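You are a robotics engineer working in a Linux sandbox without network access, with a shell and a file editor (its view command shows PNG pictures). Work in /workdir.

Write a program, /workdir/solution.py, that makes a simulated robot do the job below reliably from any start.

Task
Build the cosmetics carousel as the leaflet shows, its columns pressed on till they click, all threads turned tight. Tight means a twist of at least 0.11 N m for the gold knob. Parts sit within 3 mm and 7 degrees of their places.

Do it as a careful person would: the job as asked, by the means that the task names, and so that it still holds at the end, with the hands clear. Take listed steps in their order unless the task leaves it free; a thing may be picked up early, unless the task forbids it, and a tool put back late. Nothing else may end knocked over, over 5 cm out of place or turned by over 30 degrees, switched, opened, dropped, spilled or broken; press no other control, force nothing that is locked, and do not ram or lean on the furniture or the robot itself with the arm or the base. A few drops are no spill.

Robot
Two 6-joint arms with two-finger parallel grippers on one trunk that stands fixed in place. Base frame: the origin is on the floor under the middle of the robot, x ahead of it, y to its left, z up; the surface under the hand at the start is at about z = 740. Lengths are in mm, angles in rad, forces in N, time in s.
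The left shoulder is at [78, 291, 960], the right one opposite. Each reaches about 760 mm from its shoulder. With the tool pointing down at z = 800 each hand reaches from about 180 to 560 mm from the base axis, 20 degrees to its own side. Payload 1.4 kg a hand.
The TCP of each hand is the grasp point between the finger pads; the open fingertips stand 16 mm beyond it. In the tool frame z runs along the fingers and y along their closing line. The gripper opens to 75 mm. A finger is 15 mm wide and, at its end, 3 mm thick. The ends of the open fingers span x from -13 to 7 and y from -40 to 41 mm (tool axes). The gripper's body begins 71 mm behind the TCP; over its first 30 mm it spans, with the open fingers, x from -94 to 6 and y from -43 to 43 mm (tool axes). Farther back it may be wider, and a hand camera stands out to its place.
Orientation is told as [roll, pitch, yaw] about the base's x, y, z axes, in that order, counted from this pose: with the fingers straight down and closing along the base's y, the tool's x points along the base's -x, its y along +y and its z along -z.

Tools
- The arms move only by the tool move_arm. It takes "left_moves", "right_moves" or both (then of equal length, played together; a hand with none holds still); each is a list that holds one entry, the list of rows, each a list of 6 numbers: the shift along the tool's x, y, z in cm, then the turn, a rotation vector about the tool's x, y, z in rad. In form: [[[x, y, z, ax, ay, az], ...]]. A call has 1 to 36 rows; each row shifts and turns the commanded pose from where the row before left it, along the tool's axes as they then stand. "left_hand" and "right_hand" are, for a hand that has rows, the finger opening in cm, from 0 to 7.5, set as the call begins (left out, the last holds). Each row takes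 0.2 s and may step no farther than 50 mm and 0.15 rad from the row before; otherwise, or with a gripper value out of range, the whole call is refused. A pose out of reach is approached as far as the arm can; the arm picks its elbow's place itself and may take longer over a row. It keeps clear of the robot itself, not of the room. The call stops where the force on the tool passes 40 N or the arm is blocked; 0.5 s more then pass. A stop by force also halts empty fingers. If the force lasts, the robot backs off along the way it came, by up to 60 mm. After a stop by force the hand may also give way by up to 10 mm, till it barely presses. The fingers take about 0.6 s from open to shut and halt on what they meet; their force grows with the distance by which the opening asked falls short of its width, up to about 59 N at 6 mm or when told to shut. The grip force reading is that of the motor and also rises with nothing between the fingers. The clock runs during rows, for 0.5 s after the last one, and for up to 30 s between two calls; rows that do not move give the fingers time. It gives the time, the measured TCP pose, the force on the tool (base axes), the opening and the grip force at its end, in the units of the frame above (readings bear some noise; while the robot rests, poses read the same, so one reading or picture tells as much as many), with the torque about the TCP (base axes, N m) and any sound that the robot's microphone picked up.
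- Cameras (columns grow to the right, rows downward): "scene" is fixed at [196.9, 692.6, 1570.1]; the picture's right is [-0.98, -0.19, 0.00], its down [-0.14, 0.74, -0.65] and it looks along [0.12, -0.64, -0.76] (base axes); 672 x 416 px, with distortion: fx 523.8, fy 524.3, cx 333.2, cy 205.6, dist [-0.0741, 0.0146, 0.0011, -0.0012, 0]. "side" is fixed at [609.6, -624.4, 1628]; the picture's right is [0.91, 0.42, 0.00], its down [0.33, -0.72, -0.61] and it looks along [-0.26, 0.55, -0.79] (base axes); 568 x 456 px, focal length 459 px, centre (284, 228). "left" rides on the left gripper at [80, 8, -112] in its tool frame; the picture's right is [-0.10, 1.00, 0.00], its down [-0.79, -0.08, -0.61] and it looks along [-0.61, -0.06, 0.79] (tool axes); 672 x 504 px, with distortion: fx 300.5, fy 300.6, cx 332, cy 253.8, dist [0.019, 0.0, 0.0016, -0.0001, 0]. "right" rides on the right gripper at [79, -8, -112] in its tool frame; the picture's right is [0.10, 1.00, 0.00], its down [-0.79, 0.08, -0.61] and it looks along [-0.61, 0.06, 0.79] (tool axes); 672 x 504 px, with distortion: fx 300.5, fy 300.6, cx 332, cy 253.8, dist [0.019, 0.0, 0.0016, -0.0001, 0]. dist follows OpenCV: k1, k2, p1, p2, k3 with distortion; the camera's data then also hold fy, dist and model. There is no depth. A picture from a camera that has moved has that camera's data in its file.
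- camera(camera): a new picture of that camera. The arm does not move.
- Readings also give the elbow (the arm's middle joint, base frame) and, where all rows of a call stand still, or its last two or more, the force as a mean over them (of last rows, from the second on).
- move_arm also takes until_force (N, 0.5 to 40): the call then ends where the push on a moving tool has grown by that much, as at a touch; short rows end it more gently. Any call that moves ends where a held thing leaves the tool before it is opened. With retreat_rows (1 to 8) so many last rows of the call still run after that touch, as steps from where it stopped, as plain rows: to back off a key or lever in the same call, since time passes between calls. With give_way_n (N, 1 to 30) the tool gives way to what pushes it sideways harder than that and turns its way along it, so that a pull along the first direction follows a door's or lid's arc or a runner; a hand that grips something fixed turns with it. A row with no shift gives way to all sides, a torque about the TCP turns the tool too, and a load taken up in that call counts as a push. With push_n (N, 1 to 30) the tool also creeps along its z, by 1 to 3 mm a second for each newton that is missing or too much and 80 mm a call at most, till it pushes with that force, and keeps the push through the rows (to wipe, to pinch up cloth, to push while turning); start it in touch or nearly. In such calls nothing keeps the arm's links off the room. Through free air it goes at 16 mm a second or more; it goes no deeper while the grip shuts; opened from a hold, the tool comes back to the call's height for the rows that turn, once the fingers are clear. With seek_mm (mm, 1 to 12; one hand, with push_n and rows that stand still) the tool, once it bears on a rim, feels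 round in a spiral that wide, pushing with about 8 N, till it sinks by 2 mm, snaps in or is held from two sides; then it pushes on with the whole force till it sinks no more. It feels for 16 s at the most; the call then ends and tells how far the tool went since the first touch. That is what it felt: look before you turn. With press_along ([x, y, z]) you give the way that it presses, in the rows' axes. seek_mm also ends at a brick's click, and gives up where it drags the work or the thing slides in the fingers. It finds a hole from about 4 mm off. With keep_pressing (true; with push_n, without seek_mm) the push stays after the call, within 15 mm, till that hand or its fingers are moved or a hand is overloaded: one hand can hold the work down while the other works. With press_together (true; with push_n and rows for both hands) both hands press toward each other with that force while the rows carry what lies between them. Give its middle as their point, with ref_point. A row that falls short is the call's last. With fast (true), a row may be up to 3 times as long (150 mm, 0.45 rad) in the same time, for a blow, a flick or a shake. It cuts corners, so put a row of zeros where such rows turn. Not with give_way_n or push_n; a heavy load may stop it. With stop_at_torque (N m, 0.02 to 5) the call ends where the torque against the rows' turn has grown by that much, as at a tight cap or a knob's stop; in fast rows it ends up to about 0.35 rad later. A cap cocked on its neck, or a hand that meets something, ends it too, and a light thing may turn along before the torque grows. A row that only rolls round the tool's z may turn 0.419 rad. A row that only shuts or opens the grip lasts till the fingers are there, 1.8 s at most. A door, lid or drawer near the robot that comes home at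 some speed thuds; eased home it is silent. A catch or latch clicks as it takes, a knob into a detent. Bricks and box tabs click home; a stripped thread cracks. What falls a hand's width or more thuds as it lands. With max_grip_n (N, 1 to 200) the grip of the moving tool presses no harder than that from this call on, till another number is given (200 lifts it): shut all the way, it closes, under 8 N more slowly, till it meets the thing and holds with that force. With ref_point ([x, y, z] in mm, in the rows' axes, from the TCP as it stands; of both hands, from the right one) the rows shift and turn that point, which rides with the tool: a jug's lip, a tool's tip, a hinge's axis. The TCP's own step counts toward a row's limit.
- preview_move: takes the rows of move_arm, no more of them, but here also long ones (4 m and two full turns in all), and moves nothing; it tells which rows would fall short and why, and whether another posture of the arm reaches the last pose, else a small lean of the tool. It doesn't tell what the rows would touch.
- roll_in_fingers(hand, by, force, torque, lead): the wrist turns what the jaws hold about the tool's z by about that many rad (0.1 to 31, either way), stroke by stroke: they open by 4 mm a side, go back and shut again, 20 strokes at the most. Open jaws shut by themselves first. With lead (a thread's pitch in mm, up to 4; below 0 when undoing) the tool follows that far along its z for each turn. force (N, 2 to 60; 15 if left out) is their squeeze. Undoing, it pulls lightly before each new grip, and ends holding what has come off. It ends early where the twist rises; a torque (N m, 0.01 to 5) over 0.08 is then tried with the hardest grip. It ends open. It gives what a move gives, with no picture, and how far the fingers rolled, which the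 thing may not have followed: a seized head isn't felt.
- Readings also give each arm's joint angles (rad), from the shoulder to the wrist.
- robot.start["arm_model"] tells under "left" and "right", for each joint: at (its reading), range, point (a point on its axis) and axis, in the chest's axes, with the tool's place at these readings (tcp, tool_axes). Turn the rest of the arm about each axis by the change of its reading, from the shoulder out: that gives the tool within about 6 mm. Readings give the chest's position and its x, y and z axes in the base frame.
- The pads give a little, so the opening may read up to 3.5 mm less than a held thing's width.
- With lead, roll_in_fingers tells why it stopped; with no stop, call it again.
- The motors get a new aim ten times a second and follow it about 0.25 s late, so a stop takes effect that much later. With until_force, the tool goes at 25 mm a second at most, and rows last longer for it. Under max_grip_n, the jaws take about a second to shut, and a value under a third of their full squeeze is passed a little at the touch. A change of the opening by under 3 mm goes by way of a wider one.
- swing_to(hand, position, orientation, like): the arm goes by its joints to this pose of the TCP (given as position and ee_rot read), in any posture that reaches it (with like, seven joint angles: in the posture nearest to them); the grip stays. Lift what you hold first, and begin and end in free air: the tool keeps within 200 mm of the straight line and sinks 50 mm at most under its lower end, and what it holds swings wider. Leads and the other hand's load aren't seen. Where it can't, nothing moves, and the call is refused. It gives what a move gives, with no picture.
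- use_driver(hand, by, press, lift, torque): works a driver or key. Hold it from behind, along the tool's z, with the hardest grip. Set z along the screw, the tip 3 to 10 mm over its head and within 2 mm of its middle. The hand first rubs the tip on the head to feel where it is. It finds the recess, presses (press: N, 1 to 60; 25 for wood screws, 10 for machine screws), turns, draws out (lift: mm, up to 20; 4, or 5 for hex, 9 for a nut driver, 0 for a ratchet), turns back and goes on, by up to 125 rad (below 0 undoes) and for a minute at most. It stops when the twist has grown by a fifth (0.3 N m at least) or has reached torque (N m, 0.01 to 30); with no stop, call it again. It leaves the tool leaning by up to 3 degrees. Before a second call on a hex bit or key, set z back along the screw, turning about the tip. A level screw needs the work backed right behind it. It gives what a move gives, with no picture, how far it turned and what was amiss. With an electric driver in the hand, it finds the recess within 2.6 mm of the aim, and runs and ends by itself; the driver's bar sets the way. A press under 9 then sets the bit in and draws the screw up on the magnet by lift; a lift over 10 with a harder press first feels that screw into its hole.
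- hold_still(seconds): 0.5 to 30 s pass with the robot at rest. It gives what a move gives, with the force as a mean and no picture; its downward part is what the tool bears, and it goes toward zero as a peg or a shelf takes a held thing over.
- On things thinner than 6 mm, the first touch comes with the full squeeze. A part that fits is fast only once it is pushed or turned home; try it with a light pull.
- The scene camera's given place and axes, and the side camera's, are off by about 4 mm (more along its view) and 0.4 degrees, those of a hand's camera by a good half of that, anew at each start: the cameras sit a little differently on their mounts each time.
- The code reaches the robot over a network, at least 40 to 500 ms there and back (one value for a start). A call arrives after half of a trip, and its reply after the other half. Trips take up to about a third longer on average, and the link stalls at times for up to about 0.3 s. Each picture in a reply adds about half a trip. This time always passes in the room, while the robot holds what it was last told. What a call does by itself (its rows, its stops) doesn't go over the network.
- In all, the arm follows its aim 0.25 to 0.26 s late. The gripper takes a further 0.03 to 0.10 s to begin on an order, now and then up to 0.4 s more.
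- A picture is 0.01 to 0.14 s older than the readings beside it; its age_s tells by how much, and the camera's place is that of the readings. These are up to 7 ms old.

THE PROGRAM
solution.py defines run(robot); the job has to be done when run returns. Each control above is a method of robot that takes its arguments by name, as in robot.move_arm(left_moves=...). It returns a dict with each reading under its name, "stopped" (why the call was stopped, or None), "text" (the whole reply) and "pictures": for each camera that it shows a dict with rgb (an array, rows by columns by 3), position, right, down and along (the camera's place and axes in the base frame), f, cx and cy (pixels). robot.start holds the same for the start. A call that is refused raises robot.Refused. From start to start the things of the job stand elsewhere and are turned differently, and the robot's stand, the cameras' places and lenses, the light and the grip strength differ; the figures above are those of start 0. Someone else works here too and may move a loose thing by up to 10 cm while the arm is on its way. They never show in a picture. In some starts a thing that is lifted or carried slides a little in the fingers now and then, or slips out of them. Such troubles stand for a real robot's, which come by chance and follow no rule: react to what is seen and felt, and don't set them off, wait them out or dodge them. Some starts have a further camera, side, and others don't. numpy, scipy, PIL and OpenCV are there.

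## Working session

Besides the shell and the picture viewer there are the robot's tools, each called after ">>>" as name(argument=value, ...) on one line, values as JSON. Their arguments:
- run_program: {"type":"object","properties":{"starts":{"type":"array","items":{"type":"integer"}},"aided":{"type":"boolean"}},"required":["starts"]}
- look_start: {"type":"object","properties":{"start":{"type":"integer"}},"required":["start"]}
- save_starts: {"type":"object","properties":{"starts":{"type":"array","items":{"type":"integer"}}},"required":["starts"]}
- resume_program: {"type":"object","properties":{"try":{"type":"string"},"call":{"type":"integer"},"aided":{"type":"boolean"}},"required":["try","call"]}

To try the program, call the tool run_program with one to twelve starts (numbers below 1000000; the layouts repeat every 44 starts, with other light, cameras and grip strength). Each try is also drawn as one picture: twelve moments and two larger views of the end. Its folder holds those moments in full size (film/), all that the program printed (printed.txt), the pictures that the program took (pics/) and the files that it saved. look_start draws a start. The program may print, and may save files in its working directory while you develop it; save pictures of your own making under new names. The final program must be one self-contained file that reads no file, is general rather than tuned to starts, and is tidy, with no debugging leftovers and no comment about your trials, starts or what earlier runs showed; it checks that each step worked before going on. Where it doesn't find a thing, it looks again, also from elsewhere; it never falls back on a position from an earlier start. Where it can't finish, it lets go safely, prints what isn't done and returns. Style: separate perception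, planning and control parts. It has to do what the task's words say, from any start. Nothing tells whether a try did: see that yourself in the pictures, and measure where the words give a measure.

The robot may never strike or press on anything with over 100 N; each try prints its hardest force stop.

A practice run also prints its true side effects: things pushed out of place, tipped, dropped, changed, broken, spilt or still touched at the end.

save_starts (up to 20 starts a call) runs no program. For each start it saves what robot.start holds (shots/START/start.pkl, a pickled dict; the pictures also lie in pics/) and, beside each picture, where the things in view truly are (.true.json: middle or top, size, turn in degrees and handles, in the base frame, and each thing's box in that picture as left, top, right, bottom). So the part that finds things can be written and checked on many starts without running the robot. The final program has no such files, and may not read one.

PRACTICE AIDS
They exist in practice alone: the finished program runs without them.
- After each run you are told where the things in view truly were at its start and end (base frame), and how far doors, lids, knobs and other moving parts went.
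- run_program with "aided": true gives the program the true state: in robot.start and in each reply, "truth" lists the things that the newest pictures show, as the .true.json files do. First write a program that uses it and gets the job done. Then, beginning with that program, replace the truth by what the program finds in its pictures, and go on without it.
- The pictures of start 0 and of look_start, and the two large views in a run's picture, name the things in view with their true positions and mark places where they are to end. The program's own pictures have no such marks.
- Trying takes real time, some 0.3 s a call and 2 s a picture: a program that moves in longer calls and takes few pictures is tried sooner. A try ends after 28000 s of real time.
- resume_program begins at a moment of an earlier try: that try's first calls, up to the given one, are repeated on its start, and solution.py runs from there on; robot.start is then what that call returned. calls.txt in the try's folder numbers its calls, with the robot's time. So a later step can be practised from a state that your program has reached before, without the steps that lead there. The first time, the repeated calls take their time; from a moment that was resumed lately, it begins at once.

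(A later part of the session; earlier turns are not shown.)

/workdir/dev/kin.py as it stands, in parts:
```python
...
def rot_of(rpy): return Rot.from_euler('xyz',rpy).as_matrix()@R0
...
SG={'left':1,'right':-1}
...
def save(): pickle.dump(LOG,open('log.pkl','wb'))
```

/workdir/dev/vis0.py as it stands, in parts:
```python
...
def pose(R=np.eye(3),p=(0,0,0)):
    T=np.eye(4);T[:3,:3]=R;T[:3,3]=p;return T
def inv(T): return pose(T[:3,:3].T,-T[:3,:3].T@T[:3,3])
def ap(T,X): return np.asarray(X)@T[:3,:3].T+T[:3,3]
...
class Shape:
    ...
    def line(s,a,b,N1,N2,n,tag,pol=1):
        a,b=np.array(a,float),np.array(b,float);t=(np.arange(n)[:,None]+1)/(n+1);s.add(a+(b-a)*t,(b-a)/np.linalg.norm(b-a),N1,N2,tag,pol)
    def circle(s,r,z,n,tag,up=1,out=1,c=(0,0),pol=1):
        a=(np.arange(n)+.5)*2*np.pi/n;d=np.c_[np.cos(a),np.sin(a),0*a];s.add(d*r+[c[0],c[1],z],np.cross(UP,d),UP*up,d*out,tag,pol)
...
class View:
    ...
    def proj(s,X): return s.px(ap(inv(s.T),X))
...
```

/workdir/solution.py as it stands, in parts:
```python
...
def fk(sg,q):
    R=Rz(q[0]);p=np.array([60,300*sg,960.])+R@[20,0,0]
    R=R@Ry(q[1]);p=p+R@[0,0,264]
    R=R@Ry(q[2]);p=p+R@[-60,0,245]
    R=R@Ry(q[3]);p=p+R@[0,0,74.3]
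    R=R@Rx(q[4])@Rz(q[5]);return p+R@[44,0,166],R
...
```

View /workdir/dev/m.png

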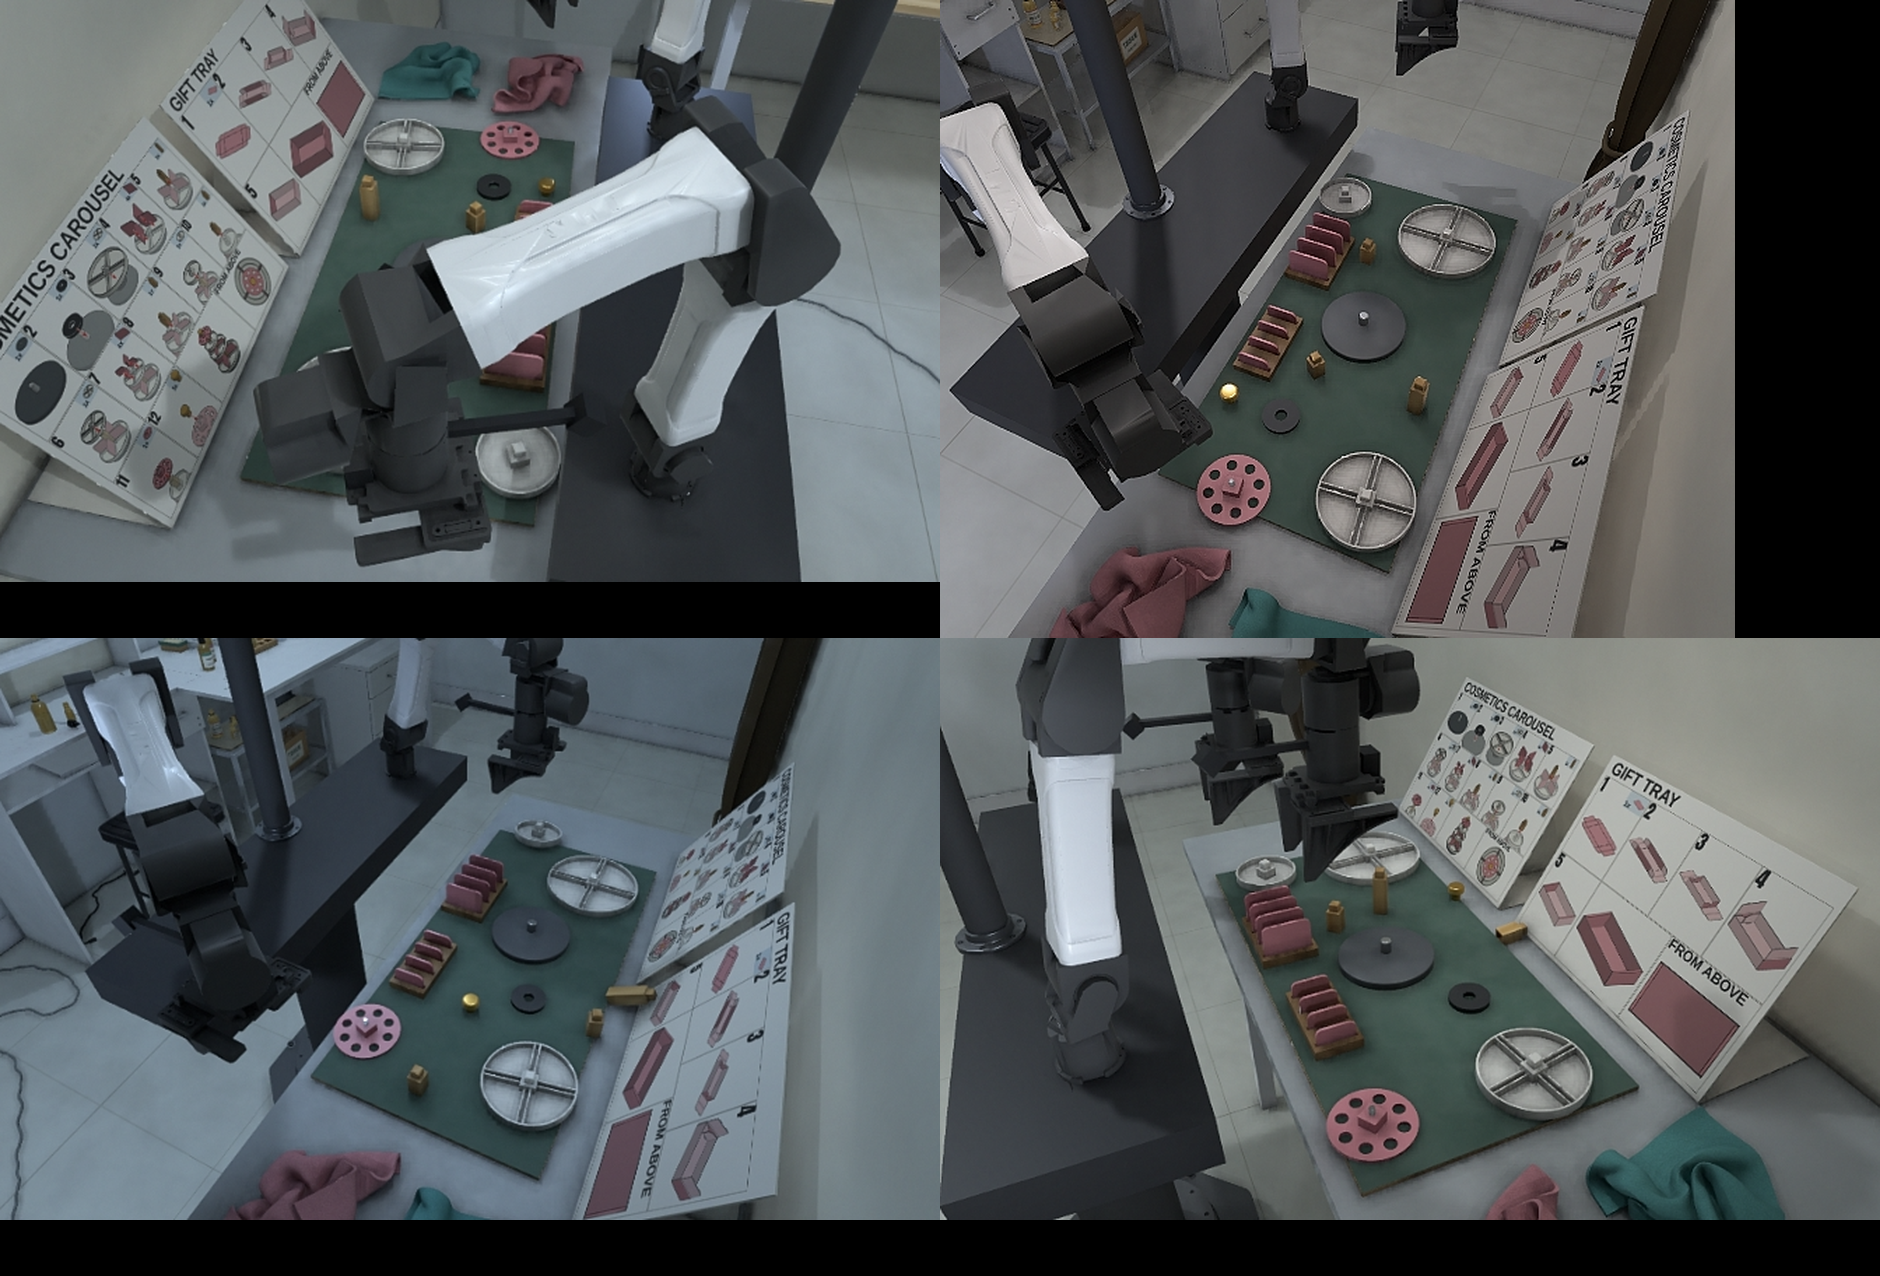

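```bash
cd /workdir; python3 - <<'E'
import json,pickle,numpy as np,glob
for s in range(48):
    t=json.load(open(f'shots/{s}/pics/000_left.true.json'))['things']
    o=[]
    for x in t:
        n=x['name'];c=np.array(x['centre']);dl=np.hypot(c[0]-60,c[1]-300);dr=np.hypot(c[0]-60,c[1]+300)
        if 'foot' in n:o.append(f'foot {c[0]:.0f},{c[1]:.0f} L{dl:.0f} R{dr:.0f}')
        elif x.get('tilt',0)>0 or x['foot_top_z'][0] not in(748,752):o.append(f"{n[:9]} {c.astype(int).tolist()} t{x.get('tilt')} y{x['yaw']} z{x['foot_top_z'][0]} d{min(dl,dr):.0f}")
        elif min(dl,dr)>600:o.append(f'{n[:9]} d{min(dl,dr):.0f}')
    print(s,' | '.join(o))
E
```

```text
0 foot 373,-19 L447 R421
1 foot 415,4 L462 R467
2 foot 481,-104 L583 R464
3 foot 365,-80 L487 R376 | small rou [252, 284, 764] t9 y5.0 z739.0 d193
4 foot 473,-184 L636 R429 | short bam d610
5 foot 473,31 L493 R529 | small rou [377, 347, 763] t7 y83.0 z739.0 d320 | long bamb [677, -51, 769] t60 y174.0 z740.0 d665
6 foot 462,-101 L568 R449 | long bamb [667, 46, 779] t0 y-9.0 z740.0 d658 | short bam d609
7 foot 373,-39 L461 R408
8 foot 469,-199 L645 R421
9 foot 370,-157 L552 R341 | small rou [260, 215, 763] t8 y134.0 z737.0 d217
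10 foot 414,-200 L613 R368 | long bamb [627, -317, 769] t60 y180.0 z740.0 d567
11 foot 467,-139 L599 R438
12 foot 465,-180 L628 R422
13 foot 465,-130 L591 R439
14 foot 365,-130 L527 R349 | short bam [564, -131, 764] t0 y-11.0 z740.0 d532
15 foot 460,-33 L520 R481 | long bamb d610
16 foot 423,-119 L554 R406 | short bam [619, -179, 753] t88 y-57.0 z740.0 d572
17 foot 565,-30 L603 R573 | medium ro d613
18 foot 415,-30 L485 R446 | long bamb [613, 23, 779] t0 y60.0 z740.0 d618
19 foot 410,-58 L501 R426
20 foot 458,-200 L639 R410 | glide rin [640, -305, 752] t16 y-4.0 z739.0 d580 | small rou [349, 205, 761] t5 y-159.0 z739.0 d304
21 foot 495,-19 L539 R518 | long bamb [616, -51, 779] t0 y161.0 z740.0 d609 | short bam [621, -254, 751] t90 y-19.0 z740.0 d563
22 foot 575,-153 L686 R536 | large rou d620 | medium ro d615 | short bam d635
23 foot 430,-142 L576 R402
24 foot 520,17 L540 R559
25 foot 350,-38 L445 R391 | long bamb [560, -112, 779] t0 y105.0 z740.0 d534
26 foot 515,20 L534 R556 | glide rin d620 | long bamb d691 | short bam d639
27 foot 457,16 L488 R507
28 foot 419,24 L453 R484 | small rou [273, 338, 764] t8 y-74.0 z738.0 d216
29 foot 522,-76 L596 R513 | small rou [394, 284, 764] t8 y169.0 z738.0 d334 | long bamb d612 | short bam d680
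30 foot 389,-137 L547 R367 | short bam [563, -221, 764] t0 y-80.0 z740.0 d509
31 foot 505,-88 L590 R493 | glide rin d613 | short bam d641
32 foot 515,-31 L563 R529 | long bamb d610 | short bam d683
33 foot 415,-80 L520 R418
34 foot 365,12 L419 R436
35 foot 425,-190 L611 R381 | long bamb [610, -149, 779] t0 y-22.0 z740.0 d570
36 foot 465,-180 L628 R422 | short bam [666, -159, 764] t0 y77.0 z740.0 d622
37 foot 471,-27 L525 R493 | short bam [674, -140, 756] t77 y90.0 z740.0 d635
38 foot 583,-15 L611 R596 | short bam [721, -153, 754] t84 y-173.0 z740.0 d677
39 foot 517,-104 L610 R497 | short bam [721, -154, 751] t90 y-148.0 z740.0 d677
40 foot 428,-50 L508 R445
41 foot 515,-30 L562 R529 | small rou [367, 333, 764] t9 y154.0 z737.0 d309 | short bam [715, 80, 764] t0 y-143.0 z740.0 d691
42 foot 445,-171 L608 R406
43 foot 414,-178 L595 R374
44 foot 373,-19 L447 R421
45 foot 415,4 L462 R467
46 foot 481,-104 L583 R464
47 foot 365,-80 L487 R376 | small rou [252, 284, 764] t9 y5.0 z739.0 d193
```

```bash
cd /workdir; df -h . | tail -1; cat > dev/kp.py <<'E'
import sys;sys.path.insert(0,'dev')
from vis0 import *
from PIL import Image
def ray(v,u):
    x=cv2.undistortPoints(np.array([[u]],float),np.array([[v.f[0],0,v.c[0]],[0,v.f[1],v.c[1]],[0,0,1]]),v.d)[0,0];d=v.T[:3,:3]@np.r_[x,1];return v.T[:3,3],d/np.linalg.norm(d)
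def tri(rs):
    A=[np.eye(3)-np.outer(d,d) for o,d in rs];return np.linalg.lstsq(np.vstack(A),np.concatenate([a@r[0] for a,r in zip(A,rs)]),rcond=None)[0]
S=lambda s:pickle.load(open(f'shots/{s}/start.pkl','rb'))
a,b,c,d=View(S(0)['pictures']['scene']),View(S(0)['pictures']['side']),View(S(5)['pictures']['scene']),View(S(13)['pictures']['scene'])
print('front right corner',tri([ray(a,np.array([610,77])/1.4),ray(d,np.array([1211-940,1113-638])/1.4)]))
for v,u in((b,[1357-940,97]),(c,[466,756-638]),(d,[1211-940,1113-638]),(a,[610,77])):
    o,r=ray(v,np.array(u)/1.4);print(o+r*(893-o[2])/r[2])
ims=[]
for s,side in((13,'left'),(5,'left'),(13,'right'),(1,'left'),(1,'right'),(2,'left'),(2,'right'),(3,'left'),(3,'right'),(4,'left'),(4,'right')):
    st=S(s);v=View(st['pictures']['scene']);T=pose(rot_of(st[side+'_ee_rot']),st[side+'_position'])
    P=np.array([[0,0,0],[80,8*SG[side],-112],[80+.61*25,8*SG[side],-112-.79*25],[-44,0,-166],[-94,0,-71],[-44,0,-240]]);u=v.proj(ap(T,P));m=v.proj(ap(T,[0,0,-110])).astype(int)
    if not(60<m[0]<600 and 30<m[1]<350):continue
    im=cv2.resize(np.pad((255*(v.rgb/255)**.55).astype(np.uint8),((200,200),(200,200),(0,0)))[m[1]+90:m[1]+310,m[0]+110:m[0]+290],None,fx=2,fy=2,interpolation=cv2.INTER_CUBIC)
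    for p in u:cv2.circle(im,tuple(((p-m+[90,110])*2).astype(int)),3,(255,0,0),-1)
    ims.append(im)
Image.fromarray(np.hstack(ims[:4])).save('dev/m.png')
M={'left':[],'right':[]}
for s in range(48):
    st=S(s)
    for side in M:
        c=st['pictures'][side];T=inv(pose(rot_of(st[side+'_ee_rot']),st[side+'_position']))@View(c).T;M[side].append(np.r_[T[:3,3],T[:3,2],T[:3,0],c['f'],c['cx'],c['cy'],c['rgb'].shape[:2],st[side+'_position']])
for side in M:print(np.mean(M[side],0),np.std(M[side],0),np.min(M[side],0)[-3:],np.max(M[side],0)[-3:],sep='\n')
E
python3 dev/kp.py
```

```text
/dev/vda        252G  2.0G   80G   3% /
front right corner [ 161.044 -423.876  859.943]
[176.535 398.448 893.   ]
[184.18  358.311 893.   ]
[ 158.885 -454.903  893.   ]
[ 163.469 -371.942  893.   ]
[  79.4      7.781 -110.705   -0.609   -0.06     0.791   -0.097    0.995    0.     300.5    332.     253.8    504.     672.     295.306  119.56   977.017]
[ 0.606  0.605  0.258  0.001  0.001  0.001  0.001  0.     0.001  0.     0.     0.     0.     0.    27.817 86.351 19.418]
[260.5 -13.1 962. ]
[ 349.   427.7 1030.5]
[  79.399   -7.912 -112.223   -0.609    0.059    0.791    0.097    0.995    0.     300.5    332.     253.8    504.     672.     302.538 -243.763  977.765]
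[  0.867   0.792   0.187   0.001   0.001   0.001   0.001   0.      0.001   0.      0.      0.      0.      0.     27.12  123.406  21.257]
[ 259.  -461.9  960.3]
[ 349.7  -42.5 1021.2]
```

View /workdir/dev/m.png

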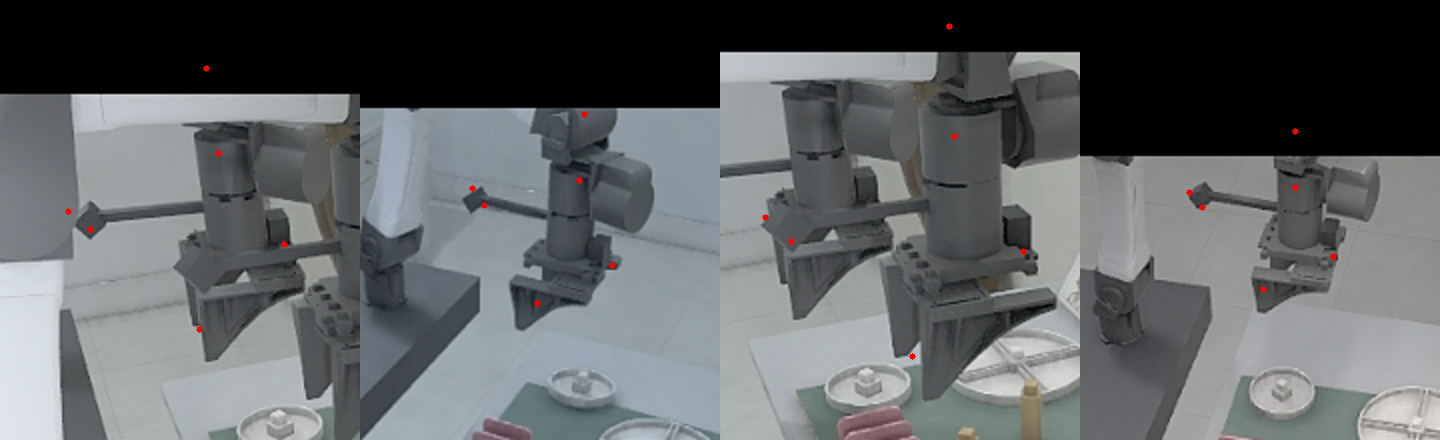

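```bash
mkdir -p /workdir/dev/src; cd /workdir/dev; cat > src/a_geometry.py <<'E'
"""Builds the cosmetics carousel with two soft arms and their hand cameras.

The file has these parts: geometry, the arms' model, the parts' model, perception, planning,
control, and the job itself. Lengths are in mm, angles in rad, forces in N. A pose is a 4 x 4
matrix; a twist is a shift and a rotation vector that move a pose about its own origin.
"""
import itertools
from dataclasses import dataclass, replace

import cv2
import numpy as np
from scipy.spatial.transform import Rotation

# ======================================================================================
# Geometry
# ======================================================================================

X, Y, Z = 0, 1, 2
UP = np.array([0.0, 0.0, 1.0])
QUARTER = np.pi / 2


def norm(v):
    return np.sqrt(np.sum(np.square(v), axis=-1))


def unit(v):
    return v / (norm(v)[..., None] + 1e-12)


def wrapped(angle, period=2 * np.pi):
    return (angle + period / 2) % period - period / 2


def grid(*axes):
    """Every combination of the given values, as one flat array for each axis."""
    return [a.ravel() for a in np.meshgrid(*axes, indexing="ij")]


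def turn(axis, angle):
    angle = np.asarray(angle, float)
    pose = np.tile(np.eye(4), angle.shape + (1, 1))
    i, j = (axis + 1) % 3, (axis + 2) % 3
    pose[..., i, i] = pose[..., j, j] = np.cos(angle)
    pose[..., j, i] = np.sin(angle)
    pose[..., i, j] = -pose[..., j, i]
    return pose


def shift(by):
    by = np.asarray(by, float)
    pose = np.tile(np.eye(4), by.shape[:-1] + (1, 1))
    pose[..., :3, 3] = by
    return pose


def rise(height):
    return shift(np.multiply.outer(height, UP))


def inverse(pose):
    return np.linalg.inv(pose)


def origin(pose):
    return pose[..., :3, 3]


def placed(pose, points):
    """Points of a body (n x 3) at its pose, or at each of several poses."""
    return np.asarray(points) @ np.swapaxes(pose[..., :3, :3], -1, -2) + pose[..., None, :3, 3]


def twisted(pose, twist):
    twist = np.array(twist, float)
    moved = shift(origin(pose) + twist[..., :3])
    moved[..., :3, :3] = Rotation.from_rotvec(twist[..., 3:]).as_matrix() @ pose[..., :3, :3]
    return moved


def twist_between(start, end):
    rotation = end[..., :3, :3] @ np.swapaxes(start[..., :3, :3], -1, -2)
    return np.concatenate([origin(end) - origin(start),
                           Rotation.from_matrix(rotation).as_rotvec()], axis=-1)


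def lever(centre, point):
    """Maps a body's twist about centre to the same motion told about point."""
    matrix = np.eye(6)
    matrix[:3, 3:] = np.cross(np.eye(3), point - centre).T
    return matrix


def axes_of(pose):
    """Maps a twist in the pose's own axes to the axes that the pose is given in."""
    return np.kron(np.eye(2), pose[:3, :3])


def yaw_of(pose):
    return np.arctan2(pose[..., 1, 0], pose[..., 0, 0])


def lean_of(pose):
    return np.arccos(np.clip(pose[..., 2, 2], -1, 1))


def spun(pose, centre, angle):
    """The pose turned about the upright line through centre."""
    return shift(centre) @ turn(Z, angle) @ shift(-centre) @ pose


def pointing(heading, tilt):
    """A tool's turn: fingers down, then tilted toward the heading, with a level closing line."""
    return turn(Z, heading) @ turn(Y, np.pi - np.asarray(tilt))


E
cat > src/b_arm.py <<'E'
# ======================================================================================
# The arms' model
# ======================================================================================

SIDES = {"left": 1, "right": -1}
JOINT_LOW = np.array([-2.0, -1.2, 0.34, -1.535, -1.535, -2.059])
JOINT_HIGH = np.array([2.0, 2.05, 2.9, 1.535, 1.535, 2.059])
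ELBOW_OFFSET = 60.0
STIFFNESS = np.array([80.0, 80.0, 80.0, 10.0, 10.0, 10.0])  # N m per rad

# The ways in which a real arm differs from its readings, and how large these tend to be.
BASE, ZERO, LINK, TOOL, SAG, PLAY, MOUNT, DRIFT = (
    slice(a, b) for a, b in itertools.pairwise([0, 6, 12, 15, 18, 24, 30, 36, 42]))
ERROR_MEAN = np.r_[0, 0, 0, 0, -0.014, 0, np.zeros(12), np.array([0, 1, 0.7, 5, 4.5, 0]) / 1e3,
                   np.array([3.6, 1.2, 0.7, 1.3, 2.5, 1.4]) / 1e3, np.zeros(12)]
ERROR_SPREAD = np.r_[8, 4, 5, 0.004, 0.006, 0, np.array([10, 10, 16, 38, 25, 50]) / 1e3,
                     1.3, 1.3, 1.3, 2, 2, 3, np.array([0, 0.5, 0.6, 3, 4, 0]) / 1e3,
                     np.full(6, 1.5e-3), 2, 2, 3, np.full(3, 0.004),
                     np.array([1, 0.8, 0.8, 1.5, 1.5, 1.5]) / 1e3]


def gravity_load(q):
    """The torque that the arm's own weight puts on each joint, in N m."""
    fore = q[..., 1] + q[..., 2]
    pitch = fore + q[..., 3]
    load = np.zeros(np.shape(q))
    load[..., 4] = 0.65 * np.cos(pitch) * np.sin(q[..., 4])
    load[..., 3] = (1.06 + 0.65 * np.cos(q[..., 4])) * np.sin(pitch)
    load[..., 2] = load[..., 3] + 5.04 * np.sin(fore) - 1.23 * np.cos(fore)
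    load[..., 1] = load[..., 2] + 8.54 * np.sin(q[..., 1])
    return load


def joint_room(q):
    """How far the joints stay from their limits; negative beyond them or out of reach."""
    return np.nan_to_num(np.minimum(q - JOINT_LOW, JOINT_HIGH - q).min(axis=-1), nan=-1.0)


class Linkage:
    """Where an arm's links are for given joint readings. Without errors: as the robot reads it."""

    def __init__(self, side, mount=np.eye(4), errors=np.zeros(len(ERROR_MEAN))):
        self.side, self.mount, self.errors = side, mount, errors
        self.base = twisted(shift([60, 300 * SIDES[side], 960]), errors[BASE])
        self.upper, self.fore, self.wrist = np.array([264, 245, 74.3]) + errors[LINK]
        self.hand = np.array([44, 0, 166]) + errors[TOOL]

    def corrected(self, change):
        return Linkage(self.side, self.mount, self.errors + change)

    def bend(self, q):
        return self.errors[ZERO] + self.errors[DRIFT] + self.errors[SAG] * gravity_load(q)

    def frames(self, q, slack=0.0):
        """The poses of the six links and the tool. slack tells which way each gear last drove."""
        q = np.moveaxis(q + self.bend(q) - self.errors[PLAY] * slack, -1, 0)
        steps = [self.base @ turn(Z, q[0]), shift([20, 0, 0]) @ turn(Y, q[1]),
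                 rise(self.upper) @ turn(Y, q[2]),
                 shift([-ELBOW_OFFSET, 0, self.fore]) @ turn(Y, q[3]),
                 rise(self.wrist) @ turn(X, q[4]), turn(Z, q[5]), shift(self.hand)]
        return list(itertools.accumulate(steps, np.matmul))

    def tool(self, q, slack=0.0):
        return self.frames(q, slack)[-1]

    def camera(self, q, slack=0.0):
        return self.tool(q, slack) @ twisted(self.mount, self.errors[MOUNT])

    def jacobian(self, q, point):
        """The twist of the tool about a point for a turn of each joint."""
        columns = []
        for frame, axis in zip(self.frames(q), (Z, Y, Y, Y, X, Z)):
            columns.append(np.r_[np.cross(frame[:3, axis], point - origin(frame)), frame[:3, axis]])
        return np.transpose(columns)

    def solve(self, pose):
        """The joint readings at which the tool has this pose; NaN where it is out of reach."""
        wrist = inverse(self.base) @ pose @ shift(-self.hand)
        x, y, z = np.moveaxis(origin(wrist), -1, 0)
        azimuth = np.arctan2(y, x)
        m = turn(Z, -azimuth) @ wrist
        pitch = np.arctan2(m[..., 0, 2], m[..., 2, 2]) % (2 * np.pi)
        out, up = np.hypot(x, y) - 20 - self.wrist * np.sin(pitch), z - self.wrist * np.cos(pitch)
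        fore = np.hypot(ELBOW_OFFSET, self.fore)
        cosine = (out ** 2 + up ** 2 - self.upper ** 2 - fore ** 2) / (2 * self.upper * fore)
        fold = np.arccos(np.where(np.abs(cosine) <= 1, cosine, np.nan))
        shoulder = np.arctan2(out, up) - np.arctan2(fore * np.sin(fold), self.upper + fore * cosine)
        elbow = fold + np.arctan2(ELBOW_OFFSET, self.fore)
        q = np.stack([azimuth, shoulder, elbow, pitch - shoulder - elbow,
                      -np.arcsin(np.clip(m[..., 1, 2], -1, 1)),
                      np.arctan2(m[..., 1, 0], m[..., 1, 1])], axis=-1)
        return q - self.bend(q - self.bend(q))


E
cat > src/f_control.py <<'E'
# ======================================================================================
# Control
# ======================================================================================

ROW_SHIFT, ROW_TURN, CALL_ROWS = 48.0, 0.145, 36


class Trouble(Exception):
    """A step did not work."""


class Arm:
    """Drives one arm by its joints, making up for their friction."""

    def __init__(self, robot, side):
        self.robot, self.side = robot, side
        self.nominal = Linkage(side)
        self.friction_trim = np.zeros((2, 6))
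        self.slack = np.zeros(6)
        self.q = None
        self.sounds = []
        self.read(robot.start)
        self.aim = self.q.copy()

    def read(self, reply):
        """Takes the readings from a reply. The pose tells the joints more finely than they do."""
        self.reply = reply
        pose = shift(reply[f"{self.side}_position"])
        pose[:3, :3] = Rotation.from_euler("xyz", reply[f"{self.side}_ee_rot"]).as_matrix()
        pose = pose @ pointing(0, 0)
        j, s = reply[f"{self.side}_joint angles"], -SIDES[self.side]
        q = np.array([s * j[0], j[1], j[3], j[4], s * (j[5] - QUARTER), s * j[6]])
        weight = np.repeat([0.02, 2.5], 3)
        rows = self.nominal.jacobian(q, origin(pose)) * weight[:, None]
        miss = twist_between(self.nominal.tool(q), pose) * weight
        q = q + np.linalg.solve(rows.T @ rows + np.eye(6), rows.T @ miss)
        if self.q is not None:
            self.slack = np.clip(self.slack + (q - self.q) / 0.003, -1, 1)
        self.q = q
        self.gap = reply[f"{self.side}_finger_gap"]
        self.force = np.array(reply[f"{self.side}_ft_force"])

    def resync(self):
        """Makes the commanded pose known again after a call that ended early."""
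        try:
            self.read(self.robot.swing_to(hand=self.side,
                                          position=list(self.reply[f"{self.side}_position"]),
                                          orientation=list(self.reply[f"{self.side}_ee_rot"])))
        except self.robot.Refused:
            pass
        self.aim = self.q.copy()

    def steps(self, aims):
        """The tool's step from each aim to the next, in its own axes, and each one's size in rows."""
        poses = self.nominal.tool(np.array(aims))
        steps = twist_between(np.eye(4), inverse(poses[:-1]) @ poses[1:])
        return steps, np.maximum(norm(steps[:, :3]) / ROW_SHIFT, norm(steps[:, 3:]) / ROW_TURN)

    def play(self, aims, gap=None, **options):
        """Commands one set of joint angles a row."""
        rows = [self.aim]
        for aim, size in zip(aims, self.steps([self.aim, *aims])[1]):
            rows.extend(np.linspace(rows[-1], aim, int(1.2 * size if size > 1 else 0) + 2)[1:])
        steps = self.steps(rows)[0] * np.repeat([0.1, 1], 3)
        if gap is not None:
            options[f"{self.side}_hand"] = float(np.clip(gap, 0, 75)) / 10
        for first in range(0, len(steps), CALL_ROWS):
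            options[f"{self.side}_moves"] = [steps[first:first + CALL_ROWS].tolist()]
            reply = self.robot.move_arm(**options)
            self.read(reply)
            if reply["stopped"] or any("out of reach" in key for key in reply):
                self.resync()
                raise Trouble(f"the {self.side} arm stopped: {reply['stopped'] or 'out of reach'}")
        self.aim = rows[-1]

    def friction(self, q, way):
        """How far the aim must lead each joint to keep it going this way."""
        lead = (np.array([7.5, 6.5, 6.5, 13, 13, 13])
                + np.array([0, 2.2, 2.2, 8, 8, 0]) * np.abs(gravity_load(q))) / 1e3
        return way * (lead + np.where(way > 0, *self.friction_trim))

    def follow(self, legs, gap=None):
        """Runs along legs, each a list of postures and a pace, and comes to rest unstrained."""
        path = [self.q]
        for postures, pace in legs:
            postures = np.array([path[-1], *postures])
            sizes = np.maximum(self.steps(postures)[1],
                               np.abs(np.diff(postures, axis=0)).max(axis=1) / 0.16)
            along = np.r_[0, np.cumsum(sizes + 1e-6)]
            count = int(1.5 * along[-1] / pace) + 2
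            eased = along[-1] * (1 - np.cos(np.linspace(0, np.pi, count + 1)[1:])) / 2
            path.extend(np.transpose([np.interp(eased, along, joint) for joint in postures.T]))
        path = np.array(path)
        way, ways, ahead = np.zeros(6), [], path[-1]
        for q in path[-2::-1]:
            way = np.where(np.abs(ahead - q) > 0.003, np.sign(ahead - q), way)
            ahead = np.clip(ahead, q - 0.003, q + 0.003)
            ways.insert(0, way)
        for i in range(1, len(ways)):
            ways[i] = np.where(ways[i] == 0, ways[i - 1], ways[i])
        aims = path[1:] + self.friction(path[1:], np.array(ways))
        self.play([self.q + 0.9 * self.friction(self.q, ways[0]), *aims, aims[-1], path[-1]], gap)
        way = ways[-1]
        far = np.max((path[-1] - path[-12:]) * way, axis=0) > 0.02
        self.slack = np.where(far, way, self.slack)
        lag = np.clip((path[-1] - self.q) * way, -0.006, 0.006) * far
        self.friction_trim += 0.25 * lag * np.array([way > 0, way < 0])
        self.friction_trim = np.clip(self.friction_trim, -0.008, 0.008)

    def picture(self):
        return self.robot.camera(camera=self.side)["pictures"][self.side]


E
cat > hooks.py <<'E'

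# ---- development hooks ----
import pickle, time, traceback
np.set_printoptions(precision=2, suppress=True, linewidth=190)
LOG = []
class Spy:
    def __init__(s, r): s.r = r; s.start = r.start; s.Refused = r.Refused; s.n = 0; s.clock = 0; s.truth = r.start.get('truth'); s.note('start', {}, r.start)
    def note(s, name, kw, out):
        o = {k: v for k, v in out.items() if k not in ('pictures', 'arm_model') and (k != 'text' or name != 'move_arm')}
        o['pictures'] = {c: {k: v for k, v in p.items() if k != 'rgb'} for c, p in (out.get('pictures') or {}).items()}
        s.clock = out.get('clock', s.clock); s.truth = out.get('truth') or s.truth
        LOG.append(dict(n=s.n, call=name, kw={k: v for k, v in kw.items() if 'moves' not in k}, out=o))
    def __getattr__(s, name):
        def f(**kw):
            out = getattr(s.r, name)(**kw); s.n += 1; s.note(name, kw, out); return out
        return f
def _wrap(cls, name, after):
    old = getattr(cls, name)
    def new(self, *a, **k):
        out = old(self, *a, **k); after(self, out, *a, **k); return out
    setattr(cls, name, new)
_wrap(Arm, 'play', lambda s, o, *a, **k: LOG[-1].update(side=s.side, q=s.q.copy(), aim=s.aim.copy(), aims=np.array(a[0])))
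_wrap(Arm, 'follow', lambda s, o, *a, **k: LOG[-1].update(follow=1, trim=s.friction_trim.copy(), slack=s.slack.copy()))
_wrap(Arm, 'picture', lambda s, o: LOG[-1].update(side=s.side, q=s.q.copy(), aim=s.aim.copy(), slack=s.slack.copy(), gap=s.gap))
_run = run
def run(robot):
    global SPY
    t0 = time.time(); SPY = Spy(robot)
    try: _run(SPY)
    except Exception: traceback.print_exc()
    pickle.dump(LOG, open('log.pkl', 'wb')); print('real', round(time.time() - t0), 'cpu', round(time.process_time()), 'sim', round(SPY.clock))
E
cat > e5.py <<'E'
def run(robot):
    arms={s:Arm(robot,s) for s in SIDES}
    def post(a,r,az,z,h,t):
        s=-SIDES[a.side];return a.nominal.solve(shift([60+r*np.cos(az),-s*300+s*r*np.sin(az),z])@pointing(s*(az+h),t))
    P=[(290,-.25,1000,0,-.1),(330,.2,980,-.6,.1),(260,.5,985,.3,-.25),(330,.85,990,-.5,0),(420,.55,980,.5,.25),(420,0,970,-.3,.25)]
    for a in arms.values(): a.follow([([post(a,270,-.3,1030,0,0)],.8)],gap=0)
    for a in arms.values():
        for p in P:
            q=post(a,*p);assert joint_room(q)>0.02,p
            a.follow([([q],.8)]);a.picture()
        a.follow([([post(a,270,-.3,1030,0,0)],.8)])
    robot.camera(camera='scene')
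    if abs(robot.start['left_position'][0]-296.2)<.1:
        a=arms['right'];rng=np.random.default_rng(0)
        for gap in(0,60):
          a.follow([([a.nominal.solve(shift([380,-200,900])@pointing(.2,.2))],.8)],gap=gap)
          for i in range(70):
            y=rng.uniform(-520,50);z=rng.uniform(760,900);h=rng.uniform(-1.6,1.6);t=rng.uniform(-.3,.8)
            T=np.array([a.nominal.tool(a.aim)]+[shift([390-7*k,y,z])@pointing(h,t) for k in range(36)])
            st=twist_between(np.eye(4),inverse(T[:-1])@T[1:])*np.repeat([.1,1],3)
            robot.preview_move(right_moves=[st.tolist()]);LOG[-1].update(T=T[1:],gap=gap)
E
python3 --version; cat src/a_geometry.py src/b_arm.py src/f_control.py e5.py hooks.py > ../solution.py; cd ..; python3 - <<'E'
import solution as S,numpy as np,sys
sys.path.insert(0,'dev');import kin
q=np.array([.3,.4,1.7,.8,.3,-.5]);L=S.Linkage('right');print(L.tool(q)[:3,3],kin.fk(-1,q)[0],L.solve(L.tool(q))-q)
L=S.Linkage('right',errors=S.ERROR_MEAN+S.ERROR_SPREAD*np.random.randn(42));print((L.solve(L.tool(q))-q)*1e3)
L=S.Linkage('right')
for r,az,z,h,t in [(270,-.3,1030,0,0),(290,-.25,1000,0,-.1),(330,.2,980,-.6,.1),(260,.5,985,.3,-.25),(330,.85,990,-.5,0),(420,.55,980,.5,.25),(420,0,970,-.3,.25)]:
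    q=L.solve(S.shift([60+r*np.cos(az),-300+r*np.sin(az),z])@S.pointing(az+h,t));print(q,S.joint_room(q))
E
```

```text
Python 3.13.15
[ 444.739 -253.431  901.958] [ 444.739 -253.431  901.958] [ 0. -0. -0.  0. -0.  0.]
[ 0.     0.003  0.003  0.017 -0.     0.   ]
[-0.3    0.178  1.431  1.532  0.     0.   ] 0.002834218816730738
[-0.25   0.335  1.375  1.531  0.     0.   ] 0.0035533991268008602
[0.156 0.286 1.484 1.287 0.053 0.554] 0.2484767827733776
[ 0.573  0.334  1.486  1.565  0.056 -0.221] -0.03014262885172614
[0.793 0.381 1.329 1.431 0.    0.443] 0.10405842947598098
[ 0.552  0.54   1.121  1.26  -0.119 -0.485] 0.2746824805383925
[-0.001  0.528  1.181  1.194  0.073  0.29 ] 0.341106002040918
```

```bash
cd /workdir/dev; sed -i 's/270,-.3,1030,0,0/270,-.3,1030,0,0.15/g; s/(290,-.25,1000,0,-.1)/(280,-.25,990,0,-.08)/; s/(260,.5,985,.3,-.25)/(250,.5,980,.3,-.2)/' e5.py; cat src/a_geometry.py src/b_arm.py src/f_control.py e5.py hooks.py > ../solution.py
```

```text
(no output)
```

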